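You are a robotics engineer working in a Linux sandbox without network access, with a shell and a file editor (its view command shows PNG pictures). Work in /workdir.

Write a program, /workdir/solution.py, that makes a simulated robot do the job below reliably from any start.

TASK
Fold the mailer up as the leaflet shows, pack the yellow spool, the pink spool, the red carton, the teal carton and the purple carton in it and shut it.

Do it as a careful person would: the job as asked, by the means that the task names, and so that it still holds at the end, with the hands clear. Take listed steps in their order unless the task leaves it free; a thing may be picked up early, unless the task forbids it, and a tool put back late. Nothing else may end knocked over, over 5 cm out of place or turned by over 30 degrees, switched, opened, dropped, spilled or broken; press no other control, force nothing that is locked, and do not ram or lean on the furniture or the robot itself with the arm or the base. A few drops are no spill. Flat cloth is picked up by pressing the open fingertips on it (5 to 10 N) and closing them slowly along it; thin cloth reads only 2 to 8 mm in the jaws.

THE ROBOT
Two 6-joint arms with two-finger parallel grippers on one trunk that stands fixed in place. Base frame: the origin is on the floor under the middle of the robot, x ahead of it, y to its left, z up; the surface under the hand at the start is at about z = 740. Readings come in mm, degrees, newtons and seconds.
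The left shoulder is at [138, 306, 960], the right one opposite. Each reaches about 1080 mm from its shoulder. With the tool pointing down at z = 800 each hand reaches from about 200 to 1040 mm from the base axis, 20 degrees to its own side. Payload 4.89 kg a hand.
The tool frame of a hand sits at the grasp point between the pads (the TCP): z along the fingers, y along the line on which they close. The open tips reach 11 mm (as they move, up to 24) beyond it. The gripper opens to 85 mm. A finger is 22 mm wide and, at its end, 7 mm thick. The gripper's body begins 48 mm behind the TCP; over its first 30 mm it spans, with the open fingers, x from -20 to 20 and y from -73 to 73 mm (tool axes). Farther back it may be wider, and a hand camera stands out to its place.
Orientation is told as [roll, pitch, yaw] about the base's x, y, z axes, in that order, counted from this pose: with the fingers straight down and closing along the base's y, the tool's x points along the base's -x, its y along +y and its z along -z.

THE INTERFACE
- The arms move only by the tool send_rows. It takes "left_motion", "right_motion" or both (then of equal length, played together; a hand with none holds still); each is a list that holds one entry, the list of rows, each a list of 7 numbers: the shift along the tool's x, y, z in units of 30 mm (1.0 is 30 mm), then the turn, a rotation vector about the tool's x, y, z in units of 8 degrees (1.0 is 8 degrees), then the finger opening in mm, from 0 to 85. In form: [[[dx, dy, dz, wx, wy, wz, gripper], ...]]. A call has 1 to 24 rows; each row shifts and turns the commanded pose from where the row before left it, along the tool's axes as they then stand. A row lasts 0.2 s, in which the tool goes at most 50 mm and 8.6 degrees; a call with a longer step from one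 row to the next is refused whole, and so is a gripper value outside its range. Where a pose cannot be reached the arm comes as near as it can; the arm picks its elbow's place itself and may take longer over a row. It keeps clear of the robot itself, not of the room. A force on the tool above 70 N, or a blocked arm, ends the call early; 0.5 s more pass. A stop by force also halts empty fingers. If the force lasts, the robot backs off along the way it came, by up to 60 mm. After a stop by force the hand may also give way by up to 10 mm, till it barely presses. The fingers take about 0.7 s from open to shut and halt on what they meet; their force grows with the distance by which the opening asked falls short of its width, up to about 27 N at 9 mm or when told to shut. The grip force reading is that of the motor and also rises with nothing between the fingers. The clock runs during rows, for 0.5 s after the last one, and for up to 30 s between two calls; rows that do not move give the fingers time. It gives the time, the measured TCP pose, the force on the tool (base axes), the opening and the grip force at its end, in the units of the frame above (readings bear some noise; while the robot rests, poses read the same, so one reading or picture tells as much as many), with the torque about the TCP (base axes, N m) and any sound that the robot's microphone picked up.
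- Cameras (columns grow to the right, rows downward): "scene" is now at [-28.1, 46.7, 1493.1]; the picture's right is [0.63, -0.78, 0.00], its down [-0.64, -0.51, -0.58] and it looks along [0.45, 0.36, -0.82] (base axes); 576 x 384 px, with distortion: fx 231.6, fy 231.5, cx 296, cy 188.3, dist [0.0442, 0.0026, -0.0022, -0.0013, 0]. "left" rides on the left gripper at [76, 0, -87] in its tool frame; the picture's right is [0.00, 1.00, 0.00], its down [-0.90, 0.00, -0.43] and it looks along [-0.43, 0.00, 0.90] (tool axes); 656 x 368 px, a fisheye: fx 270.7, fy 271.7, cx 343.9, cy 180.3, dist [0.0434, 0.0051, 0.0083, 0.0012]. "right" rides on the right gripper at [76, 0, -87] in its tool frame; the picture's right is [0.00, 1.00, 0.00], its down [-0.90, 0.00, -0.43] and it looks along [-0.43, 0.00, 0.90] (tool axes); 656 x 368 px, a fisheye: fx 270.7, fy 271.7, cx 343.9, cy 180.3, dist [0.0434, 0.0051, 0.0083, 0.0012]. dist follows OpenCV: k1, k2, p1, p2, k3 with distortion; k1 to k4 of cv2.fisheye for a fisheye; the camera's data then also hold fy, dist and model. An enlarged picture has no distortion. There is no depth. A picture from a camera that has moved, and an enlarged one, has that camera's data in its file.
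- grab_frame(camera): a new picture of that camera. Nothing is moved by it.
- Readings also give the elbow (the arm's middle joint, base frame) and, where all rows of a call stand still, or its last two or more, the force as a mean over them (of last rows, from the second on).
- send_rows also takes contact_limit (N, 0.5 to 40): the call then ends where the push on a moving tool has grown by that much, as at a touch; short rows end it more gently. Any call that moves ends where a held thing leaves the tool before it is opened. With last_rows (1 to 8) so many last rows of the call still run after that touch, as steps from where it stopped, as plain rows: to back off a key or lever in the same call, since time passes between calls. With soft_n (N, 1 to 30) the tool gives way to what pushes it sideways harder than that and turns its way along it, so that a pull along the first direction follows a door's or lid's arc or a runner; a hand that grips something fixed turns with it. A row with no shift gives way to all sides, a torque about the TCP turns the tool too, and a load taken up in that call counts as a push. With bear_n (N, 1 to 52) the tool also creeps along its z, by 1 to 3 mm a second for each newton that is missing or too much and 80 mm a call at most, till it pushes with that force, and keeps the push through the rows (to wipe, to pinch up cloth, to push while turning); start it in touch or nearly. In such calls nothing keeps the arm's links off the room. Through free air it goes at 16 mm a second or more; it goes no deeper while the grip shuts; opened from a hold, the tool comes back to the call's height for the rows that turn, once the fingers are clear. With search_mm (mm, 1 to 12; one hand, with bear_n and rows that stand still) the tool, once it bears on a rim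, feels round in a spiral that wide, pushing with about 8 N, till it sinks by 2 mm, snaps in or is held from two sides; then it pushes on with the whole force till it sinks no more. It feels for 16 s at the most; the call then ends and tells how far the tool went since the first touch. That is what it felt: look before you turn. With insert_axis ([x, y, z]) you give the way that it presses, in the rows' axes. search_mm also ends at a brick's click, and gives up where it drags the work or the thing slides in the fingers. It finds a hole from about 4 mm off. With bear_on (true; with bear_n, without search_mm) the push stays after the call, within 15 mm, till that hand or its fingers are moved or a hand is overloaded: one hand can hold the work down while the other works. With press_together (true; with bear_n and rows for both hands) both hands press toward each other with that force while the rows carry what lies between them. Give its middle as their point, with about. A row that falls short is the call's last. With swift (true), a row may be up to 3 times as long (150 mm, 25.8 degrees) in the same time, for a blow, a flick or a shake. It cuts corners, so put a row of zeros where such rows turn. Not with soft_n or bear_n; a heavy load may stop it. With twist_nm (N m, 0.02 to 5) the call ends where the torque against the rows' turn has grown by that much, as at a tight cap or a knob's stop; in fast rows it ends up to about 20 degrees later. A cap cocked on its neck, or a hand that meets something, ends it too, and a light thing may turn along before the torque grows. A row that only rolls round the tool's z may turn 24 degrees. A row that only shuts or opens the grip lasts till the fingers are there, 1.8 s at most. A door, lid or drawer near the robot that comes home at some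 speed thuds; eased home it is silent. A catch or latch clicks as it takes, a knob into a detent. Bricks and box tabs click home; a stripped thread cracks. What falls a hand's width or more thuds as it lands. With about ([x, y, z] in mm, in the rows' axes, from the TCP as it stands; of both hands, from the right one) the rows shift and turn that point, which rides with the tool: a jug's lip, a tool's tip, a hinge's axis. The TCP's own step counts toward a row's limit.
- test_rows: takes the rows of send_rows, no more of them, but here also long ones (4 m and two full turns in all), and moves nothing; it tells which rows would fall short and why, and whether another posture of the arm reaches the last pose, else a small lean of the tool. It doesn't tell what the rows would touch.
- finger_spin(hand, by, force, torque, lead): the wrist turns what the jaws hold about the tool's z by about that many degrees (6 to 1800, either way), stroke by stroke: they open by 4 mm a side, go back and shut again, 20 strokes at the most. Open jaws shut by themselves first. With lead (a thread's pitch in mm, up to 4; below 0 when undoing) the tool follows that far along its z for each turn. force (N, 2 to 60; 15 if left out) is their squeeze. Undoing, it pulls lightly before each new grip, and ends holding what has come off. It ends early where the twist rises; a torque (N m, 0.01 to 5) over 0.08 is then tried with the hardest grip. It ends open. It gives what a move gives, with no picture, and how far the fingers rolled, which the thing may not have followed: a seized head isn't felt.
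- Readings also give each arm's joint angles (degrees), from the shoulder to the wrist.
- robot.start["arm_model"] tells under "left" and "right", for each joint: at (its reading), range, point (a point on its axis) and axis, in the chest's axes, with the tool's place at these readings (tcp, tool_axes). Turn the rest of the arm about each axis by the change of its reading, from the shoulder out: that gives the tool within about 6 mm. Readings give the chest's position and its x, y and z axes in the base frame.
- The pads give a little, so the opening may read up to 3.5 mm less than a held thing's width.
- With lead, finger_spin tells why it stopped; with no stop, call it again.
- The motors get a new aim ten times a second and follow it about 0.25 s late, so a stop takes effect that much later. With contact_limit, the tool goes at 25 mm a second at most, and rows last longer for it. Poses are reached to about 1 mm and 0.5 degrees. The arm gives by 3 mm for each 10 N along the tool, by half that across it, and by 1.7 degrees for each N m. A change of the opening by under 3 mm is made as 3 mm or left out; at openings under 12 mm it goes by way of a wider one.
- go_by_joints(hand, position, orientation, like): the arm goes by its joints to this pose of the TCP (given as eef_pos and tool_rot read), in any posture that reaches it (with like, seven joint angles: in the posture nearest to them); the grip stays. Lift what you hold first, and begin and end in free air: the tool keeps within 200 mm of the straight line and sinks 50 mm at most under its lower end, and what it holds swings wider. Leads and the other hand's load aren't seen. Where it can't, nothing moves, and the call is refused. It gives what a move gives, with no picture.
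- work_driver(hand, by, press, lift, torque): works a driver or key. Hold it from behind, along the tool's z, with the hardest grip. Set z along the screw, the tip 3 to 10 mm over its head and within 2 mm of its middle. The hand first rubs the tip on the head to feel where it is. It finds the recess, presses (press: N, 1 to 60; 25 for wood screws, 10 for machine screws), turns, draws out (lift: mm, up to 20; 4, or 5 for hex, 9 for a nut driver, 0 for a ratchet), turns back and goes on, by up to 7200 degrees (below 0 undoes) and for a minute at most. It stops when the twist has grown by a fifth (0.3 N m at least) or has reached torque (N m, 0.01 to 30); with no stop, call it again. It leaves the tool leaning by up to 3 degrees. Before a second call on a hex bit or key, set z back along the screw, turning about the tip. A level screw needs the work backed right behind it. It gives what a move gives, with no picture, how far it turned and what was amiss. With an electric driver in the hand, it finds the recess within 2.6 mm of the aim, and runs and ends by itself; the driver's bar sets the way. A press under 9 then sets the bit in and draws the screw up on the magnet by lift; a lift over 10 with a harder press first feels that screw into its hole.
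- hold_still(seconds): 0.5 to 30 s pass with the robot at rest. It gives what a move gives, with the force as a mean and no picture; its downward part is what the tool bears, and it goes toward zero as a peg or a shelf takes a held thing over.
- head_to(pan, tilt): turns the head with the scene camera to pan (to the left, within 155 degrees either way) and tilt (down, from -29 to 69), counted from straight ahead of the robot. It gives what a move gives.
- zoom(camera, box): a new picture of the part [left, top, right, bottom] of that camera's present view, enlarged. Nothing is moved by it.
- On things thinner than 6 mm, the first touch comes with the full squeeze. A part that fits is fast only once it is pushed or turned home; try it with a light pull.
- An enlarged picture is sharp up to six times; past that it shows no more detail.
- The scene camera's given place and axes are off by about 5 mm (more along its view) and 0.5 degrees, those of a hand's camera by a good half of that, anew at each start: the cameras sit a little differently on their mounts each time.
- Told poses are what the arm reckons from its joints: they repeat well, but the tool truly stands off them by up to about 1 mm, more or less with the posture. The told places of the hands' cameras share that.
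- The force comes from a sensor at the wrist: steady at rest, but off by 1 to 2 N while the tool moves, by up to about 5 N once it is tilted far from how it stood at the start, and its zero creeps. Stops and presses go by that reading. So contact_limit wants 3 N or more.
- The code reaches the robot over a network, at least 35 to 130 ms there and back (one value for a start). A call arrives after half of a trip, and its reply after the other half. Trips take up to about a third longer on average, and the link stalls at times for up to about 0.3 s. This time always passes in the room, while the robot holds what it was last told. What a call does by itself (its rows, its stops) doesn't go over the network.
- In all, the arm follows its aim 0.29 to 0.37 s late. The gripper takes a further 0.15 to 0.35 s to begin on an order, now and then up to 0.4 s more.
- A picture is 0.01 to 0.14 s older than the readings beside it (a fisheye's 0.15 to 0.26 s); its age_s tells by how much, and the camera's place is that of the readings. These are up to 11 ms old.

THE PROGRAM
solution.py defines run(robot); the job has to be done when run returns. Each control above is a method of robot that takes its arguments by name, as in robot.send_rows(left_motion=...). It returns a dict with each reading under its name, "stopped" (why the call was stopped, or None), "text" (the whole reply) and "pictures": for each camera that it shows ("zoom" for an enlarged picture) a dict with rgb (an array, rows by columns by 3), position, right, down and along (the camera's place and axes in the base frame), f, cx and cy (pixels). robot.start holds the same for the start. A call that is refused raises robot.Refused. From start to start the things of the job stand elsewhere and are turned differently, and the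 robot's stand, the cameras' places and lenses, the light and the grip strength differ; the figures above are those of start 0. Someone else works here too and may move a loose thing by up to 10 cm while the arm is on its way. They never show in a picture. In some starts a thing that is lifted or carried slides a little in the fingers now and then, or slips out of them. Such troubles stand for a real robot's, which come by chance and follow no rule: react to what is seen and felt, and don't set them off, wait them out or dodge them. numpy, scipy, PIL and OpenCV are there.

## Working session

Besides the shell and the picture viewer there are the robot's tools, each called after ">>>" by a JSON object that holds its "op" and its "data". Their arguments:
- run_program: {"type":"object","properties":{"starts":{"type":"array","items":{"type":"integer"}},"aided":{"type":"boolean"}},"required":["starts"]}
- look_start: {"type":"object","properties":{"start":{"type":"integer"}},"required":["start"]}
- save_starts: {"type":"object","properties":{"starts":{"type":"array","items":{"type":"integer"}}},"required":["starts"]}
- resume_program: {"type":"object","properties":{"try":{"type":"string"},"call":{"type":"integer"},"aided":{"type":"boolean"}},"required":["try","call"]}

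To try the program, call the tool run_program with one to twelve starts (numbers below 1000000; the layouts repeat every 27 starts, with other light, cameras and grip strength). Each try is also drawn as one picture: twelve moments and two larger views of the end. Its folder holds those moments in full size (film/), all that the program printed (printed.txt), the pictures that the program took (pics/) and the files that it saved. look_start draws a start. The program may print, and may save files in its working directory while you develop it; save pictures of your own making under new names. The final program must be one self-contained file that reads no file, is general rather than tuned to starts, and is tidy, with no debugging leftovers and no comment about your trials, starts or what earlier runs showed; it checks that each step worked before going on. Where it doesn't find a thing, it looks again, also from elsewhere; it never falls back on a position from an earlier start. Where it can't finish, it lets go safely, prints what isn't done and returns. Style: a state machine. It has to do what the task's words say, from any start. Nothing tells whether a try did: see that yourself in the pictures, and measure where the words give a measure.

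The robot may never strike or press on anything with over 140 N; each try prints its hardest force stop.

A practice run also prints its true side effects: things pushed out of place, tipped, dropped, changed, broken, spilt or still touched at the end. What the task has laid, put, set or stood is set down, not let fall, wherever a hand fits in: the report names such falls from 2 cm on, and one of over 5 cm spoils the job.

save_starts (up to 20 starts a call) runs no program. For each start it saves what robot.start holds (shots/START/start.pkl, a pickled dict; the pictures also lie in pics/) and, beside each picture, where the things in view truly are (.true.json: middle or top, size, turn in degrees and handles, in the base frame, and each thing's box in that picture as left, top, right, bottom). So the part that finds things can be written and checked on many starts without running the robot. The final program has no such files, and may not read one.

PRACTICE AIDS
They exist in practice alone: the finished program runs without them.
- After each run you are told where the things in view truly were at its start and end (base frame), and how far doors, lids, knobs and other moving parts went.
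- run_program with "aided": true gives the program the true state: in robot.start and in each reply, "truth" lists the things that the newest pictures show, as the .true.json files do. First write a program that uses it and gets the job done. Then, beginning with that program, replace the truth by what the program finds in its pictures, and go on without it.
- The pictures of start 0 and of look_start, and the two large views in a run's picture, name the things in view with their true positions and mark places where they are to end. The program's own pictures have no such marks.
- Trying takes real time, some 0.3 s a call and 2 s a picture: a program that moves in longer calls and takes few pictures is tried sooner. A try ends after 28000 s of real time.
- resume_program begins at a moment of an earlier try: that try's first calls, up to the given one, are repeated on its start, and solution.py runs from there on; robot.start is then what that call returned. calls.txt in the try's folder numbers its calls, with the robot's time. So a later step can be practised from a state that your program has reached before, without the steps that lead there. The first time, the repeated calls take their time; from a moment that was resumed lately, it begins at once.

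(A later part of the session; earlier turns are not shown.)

```bash
cd /workdir && cat src/i_job*
```

```text
# ---------------------------------------------------------------- the job

SLOTS = {  # in the order of packing: the place in the box, the way the jaws close and the width between them
    "purple carton": ((0, 46), 90, 32),
    "red carton": ((0, 7), 0, 52),
    "teal carton": ((0, -33.5), 0, 52),
    "yellow spool": ((-59, 1), 90, 50),
    "pink spool": ((59, 1), 90, 50),
}
SIDE_OF = {1: "right", -1: "left"}
LOCKED = {"front wall": 90, "wall top": 92, "inner wall": 87, "left side": 90, "right side": 90,
          "left front ear": 90, "right front ear": 90}
SHUT = {"back wall": 89, "lid": 90, "flap": 88, "left back ear": 90, "right back ear": 90}


class State(enum.Enum):
    SURVEY = "find the mailer and the things"
    ARRANGE = "make room to work"
    SIDES = "fold up the sides"
    EARS = "fold in the ears"
    FRONT = "roll over the front wall and lock its tabs"
    WINGS = "crease the wings"
    FLAP = "crease the flap"
    BACK = "fold up the back wall"
    PACK = "pack the things"
    SHUT = "shut the lid"
    DONE = "done"


class Job:
    """The state machine. Each state's method does one piece of work, checks it and returns the next state."""

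    def __init__(self, robot):
        self.rig = Rig(robot)
        self.pose, self.angles, self.items, self.packed = None, {}, {}, set()
        self.places, self.calibrated_at, self.slides = None, None, 0
        self.handlers = {State.SURVEY: self.survey, State.ARRANGE: self.arrange, State.SIDES: self.fold_side,
                         State.EARS: self.fold_ears, State.FRONT: self.fold_front,
                         State.WINGS: self.crease_wing, State.FLAP: self.crease_flap, State.BACK: self.fold_back,
                         State.PACK: self.pack_item, State.SHUT: self.shut_lid}

    def run(self):
        state, failures = State.SURVEY, collections.Counter()
        while state is not State.DONE:
            try:
                state = self.handlers[state]()
            except Failed as trouble:
                print(f"Trouble trying to {state.value}: {trouble}.")
                failures[state] += 1
                self.let_go()
                if failures[state] > 4:
                    print("Not done: " + ", ".join(left.value for left in self.remaining()) + ".")
                    break
                state = State.SURVEY if self.places is None else State.ARRANGE
        self.withdraw()

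    # ---- what is known

    def unfolded(self, part, least):
        """The mirrors that bring a panel which is not yet folded to the right hand."""
        return [mirror for mirror, side in SIDE_OF.items() if self.angles.get(f"{side} {part}", 0) < least]

    def remaining(self):
        angle = self.angles.get
        pending = {State.SIDES: self.unfolded("side", 75),
                   State.EARS: self.unfolded("front ear", 70) + self.unfolded("back ear", 70),
                   State.FRONT: angle("front wall", 0) < 80,
                   State.WINGS: self.unfolded("wing", 80), State.FLAP: angle("flap", 0) < 35,
                   State.BACK: angle("back wall", 0) < 25, State.PACK: len(self.packed) < len(SLOTS),
                   State.SHUT: angle("lid", 0) < 85}
        return [state for state, waiting in pending.items() if waiting]

    def next_state(self):
        return (self.remaining() + [State.DONE])[0]

    def parts_left(self):
        users = {"sides": {State.SIDES, State.EARS, State.WINGS}, "front": {State.FRONT},
                 "flap": {State.FLAP}, "back": {State.BACK}, "lid": {State.SHUT}}
        return [part for part, states in users.items() if states & set(self.remaining())]

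    def loose_items(self):
        return {name: pose for name, pose in self.items.items() if name not in self.packed}

    def things(self, without=None):
        """Points on the mailer and on the things that lie about."""
        points = [Frame(self.pose).point(card_points(self.angles))]
        for name, pose in self.items.items():
            if name != without:
                points += [(*pose[:2], BENCH_Z + ITEM_HEIGHT) + item_outline(name, pose[2]) * size for size in (1, 0.5)]
        return cKDTree(np.concatenate(points))

    # ---- getting about

    def travel(self, **goals):
        self.rig.travel(goals, self.things())

    def park(self, *hands):
        away = {hand: self.rig.parked[hand] for hand in hands
                if np.linalg.norm(self.rig.aim[hand].tip - self.rig.parked[hand].tip) > 10}
        if away:
            self.travel(**away)

    def let_go(self):
        """Opens a hand that holds something and takes both hands up and off the work."""
        for hand in HANDS:
            width = self.rig.width(hand)
            aim = self.rig.aim[hand] = self.rig.measured(hand, min(width + 22, 85) if width > 1 else 0)
            rise = max(BENCH_Z + HOVER + 20 - aim.tip[2], 10)
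            with contextlib.suppress(Failed):
                self.rig.play({hand: [aim] * 6 + [aim._replace(tip=aim.tip + Z * rise)]}, step=20, insist=2)

    def withdraw(self):
        if self.rig.parked:
            with contextlib.suppress(Failed):
                self.park(*HANDS)

    def hands(self, mirror):
        frame = Frame(self.pose, mirror)
        return Hand(self.rig, frame.left, frame), Hand(self.rig, frame.right, frame)

    def approach(self, mirror, left, right):
        """Brings both hands to stops over the mailer, makes sure where it lies and returns them."""
        for _ in range(3):
            before = self.pose
            hands = self.hands(mirror)
            self.travel(**{hand.name: hand.way((*stop, 0)[:3])[hand.name][0] for hand, stop in zip(hands, (left, right))})
            self.locate()
            if np.linalg.norm((self.pose - before) * (1, 1, 3)) < 12:
                return self.hands(mirror)
            if work_ease(self.rig.room, self.pose[None], self.parts_left())[0] < 2:
                break
        raise Failed("the mailer has been moved")

    def steadied(self, hand):
        """Checks that the mailer still lies where a hand has come down on it. Returns the other hand."""
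        before = self.pose
        self.locate()
        if np.linalg.norm((self.pose - before) * (1, 1, 3)) > 8:
            raise Failed("the mailer has been moved")
        return self.hands(hand.frame.mirror)[1]

    # ---- looking

    def mailer_views(self):
        middle = Frame(self.pose).point(MIDDLE)
        near = [hand for hand in HANDS if np.linalg.norm(self.rig.aim[hand].tip - middle) < 400]
        return [self.rig.zoom(np.concatenate(outlines(self.pose, self.angles)))] + [self.rig.look(hand) for hand in near]

    def locate(self):
        """Finds the mailer's pose anew. Returns the pictures."""
        for attempt in range(3):
            views = self.mailer_views()
            pose, _, share = fit_mailer(views, self.pose, self.angles, loose=list(self.angles),
                                        reaches=(12, 6) if self.calibrated_at is None else (10, 4, 2))
            if share > 0.55:
                self.pose = pose
                return views
            if attempt:
                self.park(*HANDS)
            guess, share = search_mailer(self.rig.look("scene"), self.angles, self.pose, self.pose[2] + np.arange(-45, 46, 5))
            if share > 0.35:
                self.pose = guess
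        raise Failed("the mailer is not to be seen")

    def confirm(self, wanted, *otherwise):
        """Checks in pictures that creases stand as wanted rather than in one of some other ways."""
        self.angles = {**self.angles, **wanted}
        views = self.locate()
        shapes = [self.angles] + [{**self.angles, **angles} for angles in otherwise]
        self.angles = likeliest(views, self.pose, shapes)
        if self.angles is not shapes[0]:
            raise Failed("the card has sprung back")

    def calibrate(self):
        """Learns how the cameras sit on their mounts from pictures of the flat blank. Returns the pictures."""
        for _ in range(3):
            self.park(*HANDS)
            self.locate()
            before, views = self.pose, []
            for hand in HANDS:
                for pose in self.rig.viewpoints(hand, Frame(self.pose).point(MIDDLE), 2):
                    self.travel(**{hand: pose})
                    views.append(self.rig.look(hand))
                self.park(hand)
            views += self.locate()[:1]
            if np.linalg.norm(self.pose - before) < 4:
                self.pose, _, share = fit_mailer(views, self.pose, {}, cameras=list(self.rig.errors), reaches=(20, 10, 4, 2))
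                if share > 0.6:
                    self.calibrated_at = self.pose
                    return views
        raise Failed("the pictures of the blank do not agree")

    def spot_item(self, name, views):
        """The pose of a thing in the picture that shows it best, or None."""
        allowed = (self.rig.room.inset(MAP) > -10) & (np.linalg.norm(MAP - Frame(self.pose).point(MIDDLE), axis=-1) < 640)
        pose, score = max((find_item(view, name, allowed) for view in views), key=lambda fit: fit[1])
        return pose if score > 0.54 else None

    def look_over(self, target):
        """Pictures of a place from the nearer hand."""
        hand, views = min(HANDS, key=lambda hand: np.linalg.norm(shoulder(hand) - target)), []
        for viewpoint in self.rig.viewpoints(hand, target, 1):
            self.park(OTHER[hand])
            self.travel(**{hand: viewpoint})
            views.append(self.rig.look(hand))
        self.learn(views)
        return views

    def learn(self, views):
        self.rig.room.learn(views, outlines(self.pose, self.angles) + [footprint(*item) for item in self.items.items()])

    def search_item(self, name):
        """Looks for a thing again, first from where the hands are, then from over the bench."""
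        pose = self.spot_item(name, [self.rig.look(camera) for camera in self.rig.errors])
        room = self.rig.room
        middle = room.bench.local(Frame(self.pose).point(MIDDLE))
        targets = [room.bench.point((middle[0] + x, y, 0)) for x, y in ((0, 250), (-300, 180), (280, 180), (-300, 400), (280, 400))]
        if name in self.items:
            targets.insert(0, vec(*self.items[name][:2], BENCH_Z))
        for target in targets:
            if pose is None:
                pose = self.spot_item(name, self.look_over(target) + [self.rig.look("scene")])
        if pose is None:
            raise Failed(f"the {name} is not to be seen")
        self.items[name] = pose

    # ---- handling the things

    def best_grip(self, name, widths, leans):
        """The easiest way to grip a thing: its ease, the hand, the pose with open jaws and the width between them."""
        pose, things, options = self.items[name], self.things(without=name), []
        for hand, width, lean, turn in itertools.product(HANDS, widths, leans, range(0, 360, 15)):
            if "carton" in name and (turn + 90 * (width == ITEMS[name][0])) % 180:
                continue
            axes, opening = tool(pose[2] + turn, lean, pose[2] + turn), min(width + 22, 85)
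            tip = (vec(*pose[:2], BENCH_Z + THICK * self.in_box(pose, 20) + 8)
                   + axes[:, 2] * (TIP[2] - tip_depth(width) + 6 - 0.1 * abs(lean)))
            ease, balls = arm_ease(self.rig.room, hand, tip + np.outer((8, 45, HOVER), Z), np.tile(axes, (3, 1, 1)), opening)
            near = balls[:, :HAND_BALLS + 5]
            gap = (things.query(near[..., :3])[0] - near[..., 3]).min() + 10
            detour = abs(solve_arm(hand, tip, axes)[0][5]) / 60 + np.linalg.norm(tip - shoulder(hand)) / 200 + abs(lean) / 3
            options.append((min(ease.min(), gap, 25) - detour + 5, hand, Pose(tip, axes, opening), width))
        return max(options, key=lambda option: option[0])

    def pick(self, name, widths, leans=(0,)):
        """Grips a thing and lifts it a little. Returns the hand and its pose at the grip."""
        for _ in range(5):
            ease, hand, grip, width = self.best_grip(name, widths, leans)
            if ease < -6:
                raise Failed(f"the hands have no room at the {name}")
            self.park(OTHER[hand])
            self.travel(**{hand: grip._replace(tip=grip.tip + Z * HOVER)})
            grip = self.centred(name, hand, grip, 20)
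            if grip is None:
                continue
            self.rig.play({hand: [grip._replace(tip=grip.tip + Z * rise) for rise in (50, 24)]}, step=25, pause=2)
            grip = self.centred(name, hand, grip, 8)
            if grip is None:
                continue
            self.rig.play({hand: [grip._replace(tip=grip.tip + Z * 24)]})
            if self.rig.play({hand: [grip]}, step=5, contact_limit=8) and self.rig.aim[hand].tip[2] > grip.tip[2] + 4:
                continue
            self.rig.play({hand: [grip._replace(opening=width - 5)]}, pause=5)
            if width - 4.2 < self.rig.width(hand) < width + 3:
                self.rig.play({hand: [Pose(grip.tip + Z * 12, grip.axes, width - 5)]}, step=12)
                return hand, grip._replace(opening=width)
            self.rig.play({hand: [grip]}, pause=4)
        raise Failed(f"the {name} cannot be gripped")

    def centred(self, name, hand, grip, tolerance):
        """The grip, corrected by a picture from the hand; None if the thing lies elsewhere."""
        known = self.items[name]
        pose, score = fit_item(self.rig.look(hand), name, known, THICK * self.in_box(known, 20))
        if score < 0.4:
            self.travel(**{hand: grip._replace(tip=grip.tip + Z * (HOVER + 50))})
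            self.search_item(name)
            return None
        shift, turn = vec(*(pose - known)[:2], 0), wrap(2 * (pose[2] - known[2])) / 2 * ("carton" in name)
        self.items[name] = pose
        if max(np.linalg.norm(shift), abs(turn)) < tolerance:
            return Pose(grip.tip + shift, spin(Z, turn) @ grip.axes, grip.opening)

    def carry(self, name, hand, place, height):
        """Brings the held thing to a height over a place, keeping it as low as the way allows."""
        width = self.rig.aim[hand].opening + 5
        self.rig.travel({hand: Pose(place.tip + Z * height, place.axes, width - 5)}, self.things(without=name), loaded=True)
        if self.rig.width(hand) < width - 4.2:
            raise Failed(f"the {name} has slipped out")

    def set_down(self, hand, place):
        """Lowers the held thing till it stands, opens and rises."""
        held = self.rig.aim[hand].opening
        self.rig.play({hand: [Pose(vec(*place.tip[:2], self.rig.aim[hand].tip[2]), place.axes, held)]}, step=15)
        self.rig.play({hand: [Pose(place.tip - Z * 0.5, place.axes, held)]}, step=5, contact_limit=6)
        there = self.rig.aim[hand]._replace(opening=held + 12)
        self.rig.play({hand: [there]}, pause=4)
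        self.rig.play({hand: [there._replace(tip=vec(*there.tip[:2], BENCH_Z + HOVER + 5))]}, step=25, pause=2)

    def in_box(self, pose, slack=0):
        x, y, _ = Frame(self.pose).local((*pose[:2], 0))
        return abs(x) < 70 + slack and -42 - slack < y < 52 + slack

    def put_aside(self, name, route):
        """Moves a thing to the nearest free place off the blank's route, where an upright hand can reach it."""
        room, (length, width, _) = self.rig.room, ITEMS[name]
        hand, grip = self.pick(name, {width, min(length, 52)} & {length, width}, leans=(0, -20, 20))
        spots = MAP[::4, ::4][(room.inset(MAP[::4, ::4]) > 50) & (room.low[::4, ::4] > 70)]
        others = np.array([pose[:2] for other, pose in self.items.items() if other != name])
        space = np.minimum(item_room(route, spots) - length / 2 - 25, cKDTree(others).query(spots[:, :2])[0] - 100)
        middle, options = vec(*self.items[name][:2], BENCH_Z), []
        for turn in range(-90, 91, 45):
            axes = spin(Z, turn) @ grip.axes
            ease = np.min([arm_ease(room, hand, spots + Z * rise, np.tile(held, (len(spots), 1, 1)), 85)[0]
                           for rise, held in ((10, axes), (HOVER, axes), (HOVER, tool(azimuth(axes[:, 0]))))], 0)
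            cost = (np.linalg.norm(spots - middle, axis=1) / 25 + abs(turn) / 30
                    + np.maximum(25 - ease, 0) + np.maximum(-space, 0))
            options.append((cost.min(), turn, axes, spots[cost.argmin()]))
        _, turn, axes, spot = min(options, key=lambda option: option[0])
        place = Pose(spot + spin(Z, turn) @ (grip.tip - middle), axes, grip.opening)
        self.carry(name, hand, place, 12)
        self.set_down(hand, place)
        self.items[name] = vec(*spot[:2], self.items[name][2] + turn)

    def slide(self, route):
        """Presses fingertips on the card and slides it along the first part of a route."""
        def lies_flat(name):
            return name is None or (not self.angles.get(name) and lies_flat(PANELS[name][0]))

        part, fingers = plan_push(self.rig.room, route, [name for name in PUSH_SPOTS if lies_flat(name)])
        self.park(*(set(HANDS) - set(fingers)))

        def poses(pose, height):
            return {hand: Pose(Frame(pose).point(spot + Z * height), Frame(pose).tool(axes), 0)
                    for hand, (spot, axes) in fingers.items()}

        self.travel(**poses(self.pose, HOVER))
        self.locate()
        if np.linalg.norm((self.pose - part[0]) * (1, 1, 3)) > 12:
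            return
        self.rig.play({hand: [pose] for hand, pose in poses(self.pose, 12).items()}, pause=2)
        self.locate()
        if np.linalg.norm((self.pose - part[0]) * (1, 1, 3)) > 15:
            return
        self.rig.play({hand: [pose] for hand, pose in poses(self.pose, -0.5).items()}, step=2.5, pause=1, insist=1)
        track = [poses(pose + (self.pose - part[0]), -0.5) for pose in part]
        self.rig.play({hand: [stop[hand] for stop in track] for hand in fingers}, step=14, pause=1, insist=3)
        self.pose = part[-1]
        self.rig.play({hand: [poses(self.pose, rise)[hand] for rise in (10, HOVER + 30)] for hand in fingers}, pause=2)
        self.locate()

    # ---- the states

    def survey(self):
        rig = self.rig
        views = [rig.look(camera) for camera in rig.errors]
        pan, tilt = rig.readings["head pan, tilt"]
        for turn in (-35, 35, 0):
            self.pose, share = search_mailer(views[0], {}, (600, 0), range(-180, 180, 5))
            if share > 0.45:
                break
            views[0] = rig.turn_head(pan + turn, tilt)
        else:
            raise Failed("the blank is not to be seen")
        rig.room = Room(*find_bench(views[0], self.pose))
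        self.items = {}
        self.learn([rig.balanced(view) for view in views])
        rig.find_parking(self.pose)
        fresh = self.calibrate() + [rig.look(camera) for camera in rig.errors]
        rig.room = Room(*find_bench(views[0], self.pose))
        self.learn(views + fresh)
        self.items = {name: pose for name in ITEMS if (pose := self.spot_item(name, fresh)) is not None}
        for name in ITEMS:
            if name not in self.items:
                self.search_item(name)
            self.learn([])
            if on_map(rig.room.tall, self.items[name]) < 170:
                self.look_over(vec(*self.items[name][:2], BENCH_Z))
        self.places = work_places(rig.room)
        return State.ARRANGE

    def arrange(self):
        self.locate()
        route = plan_slide(self.rig.room, self.places, self.pose, self.loose_items(), self.parts_left())
        blocking = in_the_way(route, self.loose_items())
        self.slides += 1
        if self.slides > 25:
            raise Failed("there is no place with room to work")
        if blocking:
            self.put_aside(blocking[0], route)
        elif len(route) > 1:
            self.slide(route)
        else:
            self.rig.find_parking(self.pose)
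            if not self.angles and np.linalg.norm((self.pose - self.calibrated_at)[:2]) > 40:
                self.calibrate()
            return self.next_state()
        return State.ARRANGE

    def raise_panel(self, mirror, name, held, holding, crease, out, length, axes, top, force=10):
        """One hand holds the card down while the other lifts a panel by its edge and folds it over."""
        holder, worker = self.approach(mirror, (vec(*held, HOVER), holding), (crease + out * (length + 15) + Z * HOVER, axes))
        hold(holder, held, holding, 35, out)
        worker = self.steadied(holder)
        if self.angles.get(name, 0) < 15:
            lift_edge(worker, crease, out, length, axes, force, top=42)
        fold_panel(worker, crease, out, length, axes, top, seconds=4 if top > 90 else 1)
        holder.rise(HOVER + 20)

    def fold_side(self):
        mirror = self.unfolded("side", 75)[0]
        side = SIDE_OF[mirror]
        self.raise_panel(mirror, f"{side} side", (-45, 0), HOLD_BESIDE, X * SIDE_X, X, SIDE_LEN, UPRIGHT, 165)
        self.confirm({f"{side} side": 90, f"{side} front ear": -35, f"{side} back ear": -35},
                     *({f"{side} side": angle, f"{side} front ear": 0, f"{side} back ear": 0} for angle in (0, 25, 50)))
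        return self.next_state()

    def fold_ears(self):
        mirror = min(self.unfolded("front ear", 70) + self.unfolded("back ear", 70))
        side = SIDE_OF[mirror]
        holder, worker = self.approach(mirror, (vec(-45, 0, HOVER), HOLD_BESIDE), (vec(145, -95, HOVER), UPRIGHT))
        hold(holder, (-45, 0), HOLD_BESIDE, 22)
        ears = {f"{side} front ear": (-1, 150, 82), f"{side} back ear": (1, 170, 94)}
        for name, (end, top, _) in ears.items():
            if self.angles[name] < 70:
                fold_ear(worker, end, -62, top)
        holder.rise(HOVER + 20)
        self.confirm({f"{side} side": 85, **{name: rest for name, (_, _, rest) in ears.items()}},
                     *({name: angle} for name in ears for angle in (-35, 10)))
        return self.next_state()

    def fold_front(self):
        holder, worker = self.approach(better_mirror(self.rig.room, self.pose, "front"),
                                       (vec(10, 20, HOVER + 10), HOLD_BEHIND), (vec(25, -186, HOVER), SIDEWAYS))
        hold(holder, (10, 20), HOLD_BEHIND, 38, -Y)
        worker = self.steadied(holder)
        roll_front(worker)
        self.rig.heard = ""
        pinch_front(holder, worker)
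        press_tabs(worker, holder)
        self.confirm(LOCKED, *({"front wall": wall, "wall top": 40, "inner wall": 40} for wall in (0, 25, 50)))
        return self.next_state()

    def crease_wing(self):
        mirror = self.unfolded("wing", 80)[0]
        name = f"{SIDE_OF[mirror]} wing"
        self.raise_panel(mirror, name, (-40, 200), HOLD_BESIDE, vec(WING_X, 200, 0), X, WING_LEN, UPRIGHT, 165)
        self.confirm({name: 92}, *({name: angle} for angle in (0, 25, 50)))
        return self.next_state()

    def crease_flap(self):
        self.raise_panel(better_mirror(self.rig.room, self.pose, "flap"), "flap", (0, 160), HOLD_BEFORE,
                         Y * FLAP_Y, Y, FLAP_LEN, SIDEWAYS, 88, force=12)
        self.confirm({"flap": 50}, {"flap": 0}, {"flap": 20})
        return self.next_state()

    def fold_back(self):
        holder, worker = self.approach(better_mirror(self.rig.room, self.pose, "back"),
                                       (vec(-94, -70, HOVER + 10), HOLD_CORNER), (vec(40, FLAP_Y, HOVER), SIDEWAYS, 72))
        hold_corner(holder)
        swing_back_wall(worker)
        holder.rise(HOVER + 20)
        self.confirm({"back wall": 39}, {"back wall": 0}, {"back wall": 15}, {"back wall": 0, "lid": 35})
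        return self.next_state()

    def pack_item(self):
        name = next(name for name in SLOTS if name not in self.packed)
        slot, closing, width = SLOTS[name]
        if self.best_grip(name, [width], [0])[0] < 0:
            self.put_aside(name, self.pose[None])
        hand, _ = self.pick(name, [width])

        def place(camera):
            frame = Frame(self.pose)
            return Pose(frame.point((*slot, THICK + 2 + tip_depth(width) - TIP[2])), frame.tool(tool(camera)), width)

        def merit(camera):
            tip, axes, _ = place(camera)
            wrists = [solve_arm(hand, *pose[:2])[0][5] for pose in (place(camera), self.rig.aim[hand])]
            return (min(arm_ease(self.rig.room, hand, tip + Z * 30, axes, width)[0], 15)
                    - abs(wrists[0] - wrists[1]) / 60 - 5 * (wrap(camera) == 90))

        camera = max((closing - 90, closing + 90), key=merit)
        for _ in range(3):
            before = self.pose
            self.carry(name, hand, place(camera), 56)
            self.locate()
            if np.linalg.norm((self.pose - before) * (1, 1, 3)) < 12:
                break
        self.set_down(hand, place(camera))
        pose, score = fit_item(self.rig.look(hand), name, place(camera).tip, THICK)
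        self.items[name] = pose
        if score < 0.35 or not self.in_box(pose):
            raise Failed(f"the {name} is not in its place")
        self.packed.add(name)
        return self.next_state()

    def shut_lid(self):
        tucker, pusher = self.approach(better_mirror(self.rig.room, self.pose, "lid"),
                                       (vec(-94, -70, HOVER + 10), HOLD_CORNER), (vec(-20, 265, 170), BACKWARD))
        close_lid(tucker, pusher)
        self.rig.wait(4)
        self.confirm(SHUT, *({"back wall": wall, "lid": lid, "flap": 55} for wall, lid in ((85, 70), (65, 55), (50, 50))))
        return self.next_state()


def run(robot):
    Job(robot).run()
```

```bash
cd /workdir && cat src/c_view* src/d_fit* src/e_find*
```

```text
# ---------------------------------------------------------------- pictures

class View:
    """One picture with its camera, and a mask of the pixels that the robot does not hide."""

    def __init__(self, picture, camera, mount, readings, errors):
        self.camera, self.mount, self.errors, self.lens = camera, mount, errors, picture
        self.rgb = np.asarray(picture["rgb"], np.float32)
        self.told_position = np.array(picture["position"], float)
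        self.told_axes = np.array([picture[k] for k in ("right", "down", "along")], float)
        self.white = np.ones(3)
        self.clear = np.ones(self.rgb.shape[:2], np.uint8)
        for hand in HANDS:
            self.hide(hand, readings)

    def placement(self):
        error = self.errors[self.camera]
        turn = spin(self.mount @ error[3:], 1)
        return self.told_position + self.mount @ error[:3], self.told_axes @ turn.T

    def project(self, points):
        position, axes = self.placement()
        x, y, z = np.moveaxis((points - position) @ axes.T, -1, 0)
        lens, k = self.lens, self.lens.get("dist")
        if lens.get("model") == "fisheye":
            r = np.hypot(x, y) + 1e-9
            t = np.minimum(np.arctan2(r, z), 1.5)
            scale = t * np.polyval([*k[::-1], 1], t * t) / r
            u, v = x * scale, y * scale
        else:
            u, v = np.clip(np.stack([x, y]) / np.maximum(z, 1e-3), -3, 3)
            if k is not None:
                r2 = u * u + v * v
                scale = 1 + r2 * (k[0] + r2 * (k[1] + r2 * k[4]))
                u, v = (u * scale + 2 * k[2] * u * v + k[3] * (r2 + 2 * u * u),
                        v * scale + 2 * k[3] * u * v + k[2] * (r2 + 2 * v * v))
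        return np.stack([u * lens["f"] + lens["cx"], v * lens.get("fy", lens["f"]) + lens["cy"]], -1)

    def hide(self, hand, readings):
        tcp, axes = vec(*readings[f"{hand}_eef_pos"]), from_rpy(readings[f"{hand}_tool_rot"])
        opening = float(np.clip(readings[f"{hand}_gripper_width"], 0, 85))
        balls = arm_balls(hand, tcp, axes, opening)[2]
        if hand == self.camera:
            balls = balls[:11]
            centre = (round(self.lens["cx"]), round(self.lens["cy"]))
            self.clear &= cv2.circle(np.zeros_like(self.clear), centre, round(self.lens["f"] * 1.15), 1, -1)
        position, looking = self.placement()
        ring = np.linspace(0, 2 * np.pi, 12, endpoint=False)[:, None]
        for *centre, radius in balls:
            ray = centre - position
            if ray @ looking[2] > 0.2 * np.linalg.norm(ray):
                a = np.cross(ray, looking[0])
                b = np.cross(ray, a)
                circle = np.cos(ring) * a / np.linalg.norm(a) + np.sin(ring) * b / np.linalg.norm(b)
                outline = self.project(centre + circle * (radius * 1.2 + 2))
                cv2.fillPoly(self.clear, [np.round(outline).astype(np.int32)], 0)

    def sample(self, image, pixels):
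        flat = pixels.reshape(-1, pixels.shape[-2], 2).astype(np.float32)
        values = cv2.remap(image, flat[..., 0], flat[..., 1], cv2.INTER_LINEAR)
        return values.reshape(pixels.shape[:-1] + image.shape[2:])

    def seen(self, pixels):
        return self.sample(self.clear.astype(np.float32), pixels) > 0.99

    def balance(self, points):
        """Takes the colour of the bench, which most of these points show, as grey."""
        pixels = self.project(points)
        colours = self.sample(self.rgb, pixels)[self.seen(pixels)]
        grey = colours[np.ptp(colours, axis=1) < 0.25 * colours.max(1)]
        if len(grey) > 20:
            self.white = np.median(grey, 0)

    def colours(self):
        """The picture in units of the bench's grey."""
        return cv2.GaussianBlur(self.rgb, (0, 0), 0.6) / self.white.astype(np.float32)


def brownness(colours):
    """About 1 on the card, in light or shade, and 0 on the bench."""
    r, b = colours[..., 0], colours[..., 2]
    return (r - b) / (r + b + 0.15) / 0.28


def is_card(colours):
    r, g, b = np.moveaxis(colours, -1, 0)
    return (brownness(colours) > 0.45) & (g - b > 0.3 * (r - b)) & (g - b < 0.8 * (r - b))


# ---------------------------------------------------------------- fitting the mailer to pictures

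RIMS = {name: rim(name, 5) for name in PANELS}


def place_panels(pose, angles):
    frame = Frame(pose)
    return {name: (frame.axes @ turn, frame.point(shift)) for name, (turn, shift) in panel_frames(angles).items()}


def draw_panel(view, image, name, turn, shift):
    corners = np.array([(*p, 0) for p in PANELS[name][3]], float)
    outline = np.concatenate([np.linspace(a, b, 5)[:-1] for a, b in zip(corners, np.roll(corners, -1, 0))])
    for height in (0, THICK / 2, THICK):
        pixels = view.project((outline + Z * height) @ turn.T + shift)
        cv2.fillPoly(image, [np.round(pixels * 8).astype(np.int32)], 1, shift=3)


def facing_rim(view, name, turn, shift):
    """The rim of the panel's face toward the camera: flat points, pixels, outward normals, pixels per mm."""
    points, along = RIMS[name]
    upper = (view.placement()[0] - shift) @ turn[:, 2] > THICK / 2
    points = points + Z * THICK * upper
    placed = points @ turn.T + shift
    pixels = view.project(placed)
    tangent = view.project(placed + along @ turn.T) - pixels
    normal = tangent[:, ::-1] * (1, -1) / (np.linalg.norm(tangent, axis=1, keepdims=True) + 1e-9)
    scale = view.lens["f"] / np.linalg.norm(placed - view.placement()[0], axis=1)
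    return points, pixels, normal * (-1 if upper else 1), scale


def match_outline(view, pose, angles, reach):
    """Pairs points on the model's outline with the card's edge in the picture, up to reach mm away."""
    panels, colours, shape = place_panels(pose, angles), view.colours(), silhouette(view, pose, angles)
    matches, expected = [], 0
    for name, placing in panels.items():
        points, pixels, normal, scale = facing_rim(view, name, *placing)
        step = np.maximum(scale * 0.5, 0.55)[:, None]
        offsets = np.arange(-2 * reach - 5, 2 * reach + 6) * step
        line = pixels[:, None] + normal[:, None] * offsets[..., None]
        mid, near = 2 * reach + 5, min(2 * reach + 4, 9)
        usable = ((view.sample(shape, line[:, mid + near:]) < 0.1).all(1)
                  & view.seen(line[:, mid - near:mid + near + 1]).all(1))
        expected += usable.sum()
        profile = view.sample(colours, line)
        warmth, brown = profile[..., 0] - profile[..., 2], brownness(profile)
        drop = warmth[:, 2:-6] + warmth[:, 3:-5] - warmth[:, 5:-3] - warmth[:, 6:-2]
        fair = is_card(profile[:, :-8]) & (brown[:, 8:] < 0.8 * brown[:, :-8]) & view.seen(line[:, 8:])
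        rows, best = np.arange(len(points)), (drop * fair)[:, 1:-1].argmax(1) + 1
        a, b, c = (drop[rows, best + i] for i in (-1, 0, 1))
        good = usable & fair[rows, best] & (b > 0.08) & (b >= a) & (b >= c)
        offset = (best + 4 - mid + 0.5 * (a - c) / np.minimum(a - 2 * b + c, -1e-6))[:, None] * step
        if good.any():
            matches.append((view, name, points[good], (pixels + normal * offset)[good],
                            (normal / np.maximum(scale, 0.7)[:, None])[good]))
    return matches, expected


def misfit(matches, pose, angles):
    panels = place_panels(pose, angles)
    return np.concatenate([dot(view.project(points @ panels[name][0].T + panels[name][1]) - found, normal)
                           for view, name, points, found, normal in matches])


def fit_mailer(views, pose, angles, loose=(), cameras=(), reaches=(10, 4, 2)):
    """Refines the pose, the loose creases and the errors of the named cameras.

    Returns the pose, the angles and the share of the outline in view that lies on an edge of card.
    """
    errors = views[0].errors
    values = np.concatenate([pose, [angles[name] for name in loose], *(errors[c] for c in cameras)])
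    spread = np.concatenate([[30, 30, 10], [6] * len(loose), *([3, 3, 3, 0.3, 0.3, 0.3] for _ in cameras)])
    prior = np.concatenate([values[:3 + len(loose)], np.zeros(6 * len(cameras))])

    def unpack(v):
        for camera, error in zip(cameras, v[3 + len(loose):].reshape(-1, 6)):
            errors[camera] = error
        return v[:3], {**angles, **dict(zip(loose, v[3:]))}

    for reach in reaches:
        found = [match_outline(view, *unpack(values), reach) for view in views]
        matches = [m for some, _ in found for m in some]
        if sum(len(m[2]) for m in matches) < 15:
            return pose, angles, 0.0
        for _ in range(4):
            r = misfit(matches, *unpack(values))
            nudges = np.diag(spread * 0.01)
            slope = np.stack([misfit(matches, *unpack(values + n)) - r for n in nudges], 1) / (spread * 0.01)
            weight = 0.5 / (1 + (r / (0.25 * reach)) ** 2)
            normal = slope.T @ (slope * weight[:, None]) + np.diag(spread ** -2.0)
            values = values - np.linalg.solve(normal, slope.T @ (weight * r) + (values - prior) / spread ** 2)
    pose, angles = unpack(values)
    return pose, angles, (abs(misfit(matches, pose, angles)) < 0.75 * reaches[-1]).sum() / sum(count for _, count in found)


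def silhouette(view, pose, angles):
    shape = np.zeros(view.clear.shape, np.uint8)
    for name, placing in place_panels(pose, angles).items():
        draw_panel(view, shape, name, *placing)
    return shape.astype(np.float32)


def likeliest(views, pose, shapes):
    """Of several sets of crease angles, the one that covers most card and least else. The first wins a near tie."""
    scores = np.zeros(len(shapes))
    for view in views:
        votes = np.where(is_card(view.colours()), 1, -1) * view.clear
        area = (np.linalg.norm(view.placement()[0] - Frame(pose).origin) / view.lens["f"]) ** 2
        scores += [(silhouette(view, pose, angles) * votes).sum() * area for angles in shapes]
    scores[0] += 150 * len(views)
    return shapes[scores.argmax()]


# ---------------------------------------------------------------- finding things

MAP_CELL = 4
MAP = grid(np.arange(100, 1300, MAP_CELL), np.arange(-900, 1000, MAP_CELL), BENCH_Z)
SURROUNDINGS = grid(range(-260, 260, 10), range(-190, 330, 10))
ITEM_HEIGHT = 17
ITEMS = {  # length, width, range of hue
    "yellow spool": (50, 50, (42, 70)),
    "pink spool": (50, 50, (-40, -7)),
    "red carton": (52, 36, (-7, 17)),
    "teal carton": (52, 36, (160, 205)),
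    "purple carton": (75, 32, (245, 295)),
}


def stamp(shapes, cell, radius):
    """Draws outlines, given in mm around the middle, into a square image."""
    n = int(radius / cell)
    image = np.zeros((2 * n + 1, 2 * n + 1), np.float32)
    for outline in shapes:
        cv2.fillPoly(image, [np.round((outline[:, :2] / cell + n) * 8).astype(np.int32)], 1, shift=3)
    return image


def best_place(score, kernel):
    total = cv2.filter2D(score.astype(np.float32), -1, kernel, borderType=cv2.BORDER_CONSTANT)
    index = np.unravel_index(total.argmax(), total.shape)
    return total[index], index


def outlines(pose, angles):
    """The corners of each panel, in the base frame."""
    return [np.array([(*p, THICK / 2) for p in PANELS[name][3]]) @ turn.T + shift
            for name, (turn, shift) in place_panels(pose, angles).items()]


def search_mailer(view, angles, near, yaws):
    """Looks for the mailer all over the map. Returns its pose and how well that fits, up to 1."""
    pixels, eye = view.project(MAP), view.placement()[0]
    score = np.where(is_card(view.sample(view.colours(), pixels)), 1, -1) * view.seen(pixels)
    guesses = []
    for yaw in yaws:
        cast = [eye + (corners - eye) * (eye[2] - BENCH_Z) / (eye[2] - corners[:, 2:]) - (*near[:2], 0)
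                for corners in outlines((*near[:2], yaw), angles)]
        total, index = best_place(score, stamp(cast, MAP_CELL, 400))
        guesses.append((total, vec(*MAP[index][:2], yaw)))
    guesses.sort(key=lambda guess: -guess[0])
    best = guesses[0][1]
    fits = []
    for guess in [best] + [pose for _, pose in guesses if abs(wrap(pose[2] - best[2])) > 150][:1]:
        view.balance(Frame(guess).point(SURROUNDINGS))
        fits.append(fit_mailer([view], guess, angles, reaches=(14, 8, 5)))
    pose, _, share = max(fits, key=lambda fit: fit[2])
    return pose, share


def item_outline(name, yaw):
    length, width, _ = ITEMS[name]
    if length == width:
        return np.array([heading(a) * length / 2 for a in range(0, 360, 20)])
    return vec([1, 1, 0], [-1, 1, 0], [-1, -1, 0], [1, -1, 0]) * (length / 2, width / 2, 0) @ spin(Z, yaw).T


def has_hue(colours, name, tint=0.11):
    hue, saturation, value = np.moveaxis(cv2.cvtColor(colours, cv2.COLOR_RGB2HSV), -1, 0)
    low, high = ITEMS[name][2]
    return ((hue - low) % 360 < high - low) & (saturation > 0.12) & (saturation * value > tint)


def fit_item(view, name, near, floor=0.0, span=70):
    """Fits a thing's silhouette to the picture. Returns its pose and how well it fits, up to 1."""
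    top = vec(*near[:2], BENCH_Z + floor + ITEM_HEIGHT)
    points = top + grid(range(-span, span + 1), range(-span, span + 1))
    pixels = view.project(points)
    colours, seen = view.sample(view.colours(), pixels), view.seen(pixels)
    own = has_hue(colours, name)
    light = colours.max(-1)
    ground = np.maximum(ndimage.grey_opening(light, (55, 55)), np.percentile(np.where(seen, light, 1), 55))
    pale = (light > 1.22 * ground + 0.05) & ~is_card(colours)
    score = np.where(own, 1, np.where(pale, 0.6, -0.8)) * seen
    eye = view.placement()[0] - top
    shrink = eye[2] / (eye[2] + ITEM_HEIGHT)
    best = None
    for yaw in range(0, 180, 180 if ITEMS[name][0] == ITEMS[name][1] else 4):
        outline = item_outline(name, yaw)
        both = np.concatenate([outline, eye + (outline - eye) * shrink])[:, :2].astype(np.float32)
        kernel = stamp([cv2.convexHull(both)[:, 0]], 1, 68)
        total, index = best_place(score, cv2.GaussianBlur(kernel, (0, 0), 2))
        if best is None or total > best[0]:
            best = total, index, yaw, kernel
    total, index, yaw, kernel = best
    impulse = np.zeros(score.shape, np.float32)
    impulse[index] = 1
    inside = cv2.filter2D(impulse, -1, kernel[::-1, ::-1].copy(), borderType=cv2.BORDER_CONSTANT) > 0.5
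    around = ndimage.binary_dilation(inside, iterations=12) & ~ndimage.binary_dilation(inside, iterations=4)
    spill = ((own | pale) & seen)[around].mean()
    tinted = min(1, (has_hue(colours, name, 0.08) & seen)[inside].mean() / 0.15)
    return vec(*points[index][:2], yaw), (total / kernel.sum() - spill) * tinted


def find_item(view, name, allowed):
    """The best match for a thing among the map's allowed cells: its pose and how well it fits."""
    pixels = view.project(MAP + Z * ITEM_HEIGHT)
    own = has_hue(view.sample(view.colours(), pixels), name, 0.08) & view.seen(pixels) & allowed
    amount = cv2.blur(own.astype(np.float32), (13, 13))
    fits = [(None, 0.0)]
    for _ in range(4):
        index = np.unravel_index(amount.argmax(), amount.shape)
        if amount[index] < 0.04:
            break
        fits.append(fit_item(view, name, MAP[index]))
        cv2.circle(amount, (int(index[1]), int(index[0])), 14, 0, -1)
    return max(fits, key=lambda fit: fit[1])


def edge_strength(view, brightness, lines, normal):
    """The typical rise in brightness across each line of points, toward the normal."""
    near, far = view.project(lines - normal * 4), view.project(lines + normal * 4)
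    seen = view.seen(near) & view.seen(far)
    rise = np.clip(view.sample(brightness, far) - view.sample(brightness, near), -0.3, 0.3)
    return (rise * seen).sum(-1) / (seen.sum(-1) + 0.3 * seen.shape[-1])


def find_bench(view, pose):
    """A frame at the bench's front right corner (x to the right, y to the wall), and the bench's depth."""
    middle = Frame(pose).point((0, 60, 0))
    brightness = np.log(view.colours()[..., 2] + np.float32(0.1))

    def strongest(yaw, across, along, turned=False):
        axes = spin(Z, yaw)[:, [1, 0, 2] if turned else [0, 1, 2]]
        rises = edge_strength(view, brightness, middle + grid(along, across) @ axes.T, axes[:, 1])
        return rises.max(), across[rises.argmax()]

    lengthwise, outward = np.arange(-250, 350, 8), np.arange(120, 560, 2)
    yaw = max(np.arange(-170, -10, 1.0), key=lambda a: strongest(a, outward, lengthwise)[0])
    yaw = max(yaw + np.arange(-1, 1.1, 0.25), key=lambda a: strongest(a, outward, lengthwise)[0])
    back = strongest(yaw, outward, lengthwise)[1]
    right = strongest(yaw, np.arange(200, 700, 2), np.arange(back - 550, back - 20, 5), turned=True)[1]
    front = strongest(yaw, np.arange(back - 900, back - 450, 2), np.arange(right - 600, right, 5))[1]
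    return Frame((*(middle + spin(Z, yaw) @ (right, front, 0))[:2], yaw)), back - front


def map_mask(shapes):
    """The map's cells inside these outlines."""
    mask = np.zeros(MAP.shape[:2], np.uint8)
    for outline in shapes:
        cells = (outline[:, :2] - MAP[0, 0, :2]) / MAP_CELL
        cv2.fillPoly(mask, [np.round(cells * 8).astype(np.int32)], 1, shift=3)
    return mask > 0


def distance_map(mask):
    """Each cell's distance from the nearest cell of the mask."""
    return ndimage.distance_transform_edt(~mask) * MAP_CELL if mask.any() else np.full(mask.shape, 1e3)


def on_map(values, points):
    cells = np.round((points[..., :2] - MAP[0, 0, :2]) / MAP_CELL).astype(int)
    return values[np.clip(cells[..., 1], 0, MAP.shape[0] - 1), np.clip(cells[..., 0], 0, MAP.shape[1] - 1)]


def footprint(name, pose):
    return vec(*pose[:2], BENCH_Z) + item_outline(name, pose[2])


class Room:
    """The bench, the wall behind it and whatever stands on it that is no part of the job."""

    def __init__(self, bench, depth):
        self.bench, self.depth = bench, depth
        self.top = self.inset(MAP) > 0
        self.bare = np.zeros(MAP.shape[:2], bool)
        self.tall = self.low = np.full(MAP.shape[:2], 1e3)

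    def inset(self, points):
        """How far points lie inside the bench's edges."""
        x, y, _ = np.moveaxis(self.bench.local(points), -1, 0)
        return np.minimum(np.minimum(-x, y), self.depth - y)

    def learn(self, views, known):
        """Whatever is not known and no picture shows as bare bench is an obstacle; the large ones count as tall."""
        self.bare |= distance_map(map_mask(known)) < 22
        for view in views:
            pixels = view.project(MAP)
            colours = view.sample(view.colours(), pixels)
            light = colours.max(-1)
            self.bare |= view.seen(pixels) & (np.ptp(colours, axis=-1) < 0.14 * light) & (abs(light - 0.85) < 0.4)
        taken = ndimage.binary_opening(~self.bare & (self.inset(MAP) > 16), iterations=1)
        labels, count = ndimage.label(ndimage.binary_closing(taken, iterations=2))
        areas = np.bincount(labels.ravel(), minlength=count + 1) * MAP_CELL ** 2
        self.tall = distance_map(ndimage.binary_fill_holes((labels > 0) & (areas[labels] > 9000)))
        self.low = np.minimum(self.tall, distance_map((labels > 0) & (areas[labels] > 250)))

    def clearance(self, balls):
        """The least distance of an arm's spheres from the wall, the obstacles and the robot's trunk."""
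        centres, height = balls[..., :3], balls[..., 2] - BENCH_Z
        distances = (self.depth - 25 - self.bench.local(centres)[..., 1],
                     np.hypot(on_map(self.tall, centres), np.maximum(height - 270, 0)),
                     np.hypot(on_map(self.low, centres), np.maximum(height - 35, 0)),
                     np.hypot(np.maximum(centres[..., 0] - 150, 0), np.maximum(height - 65, 0)))
        return (np.min(distances, 0) - balls[..., 3])[..., :-7].min(-1)
```

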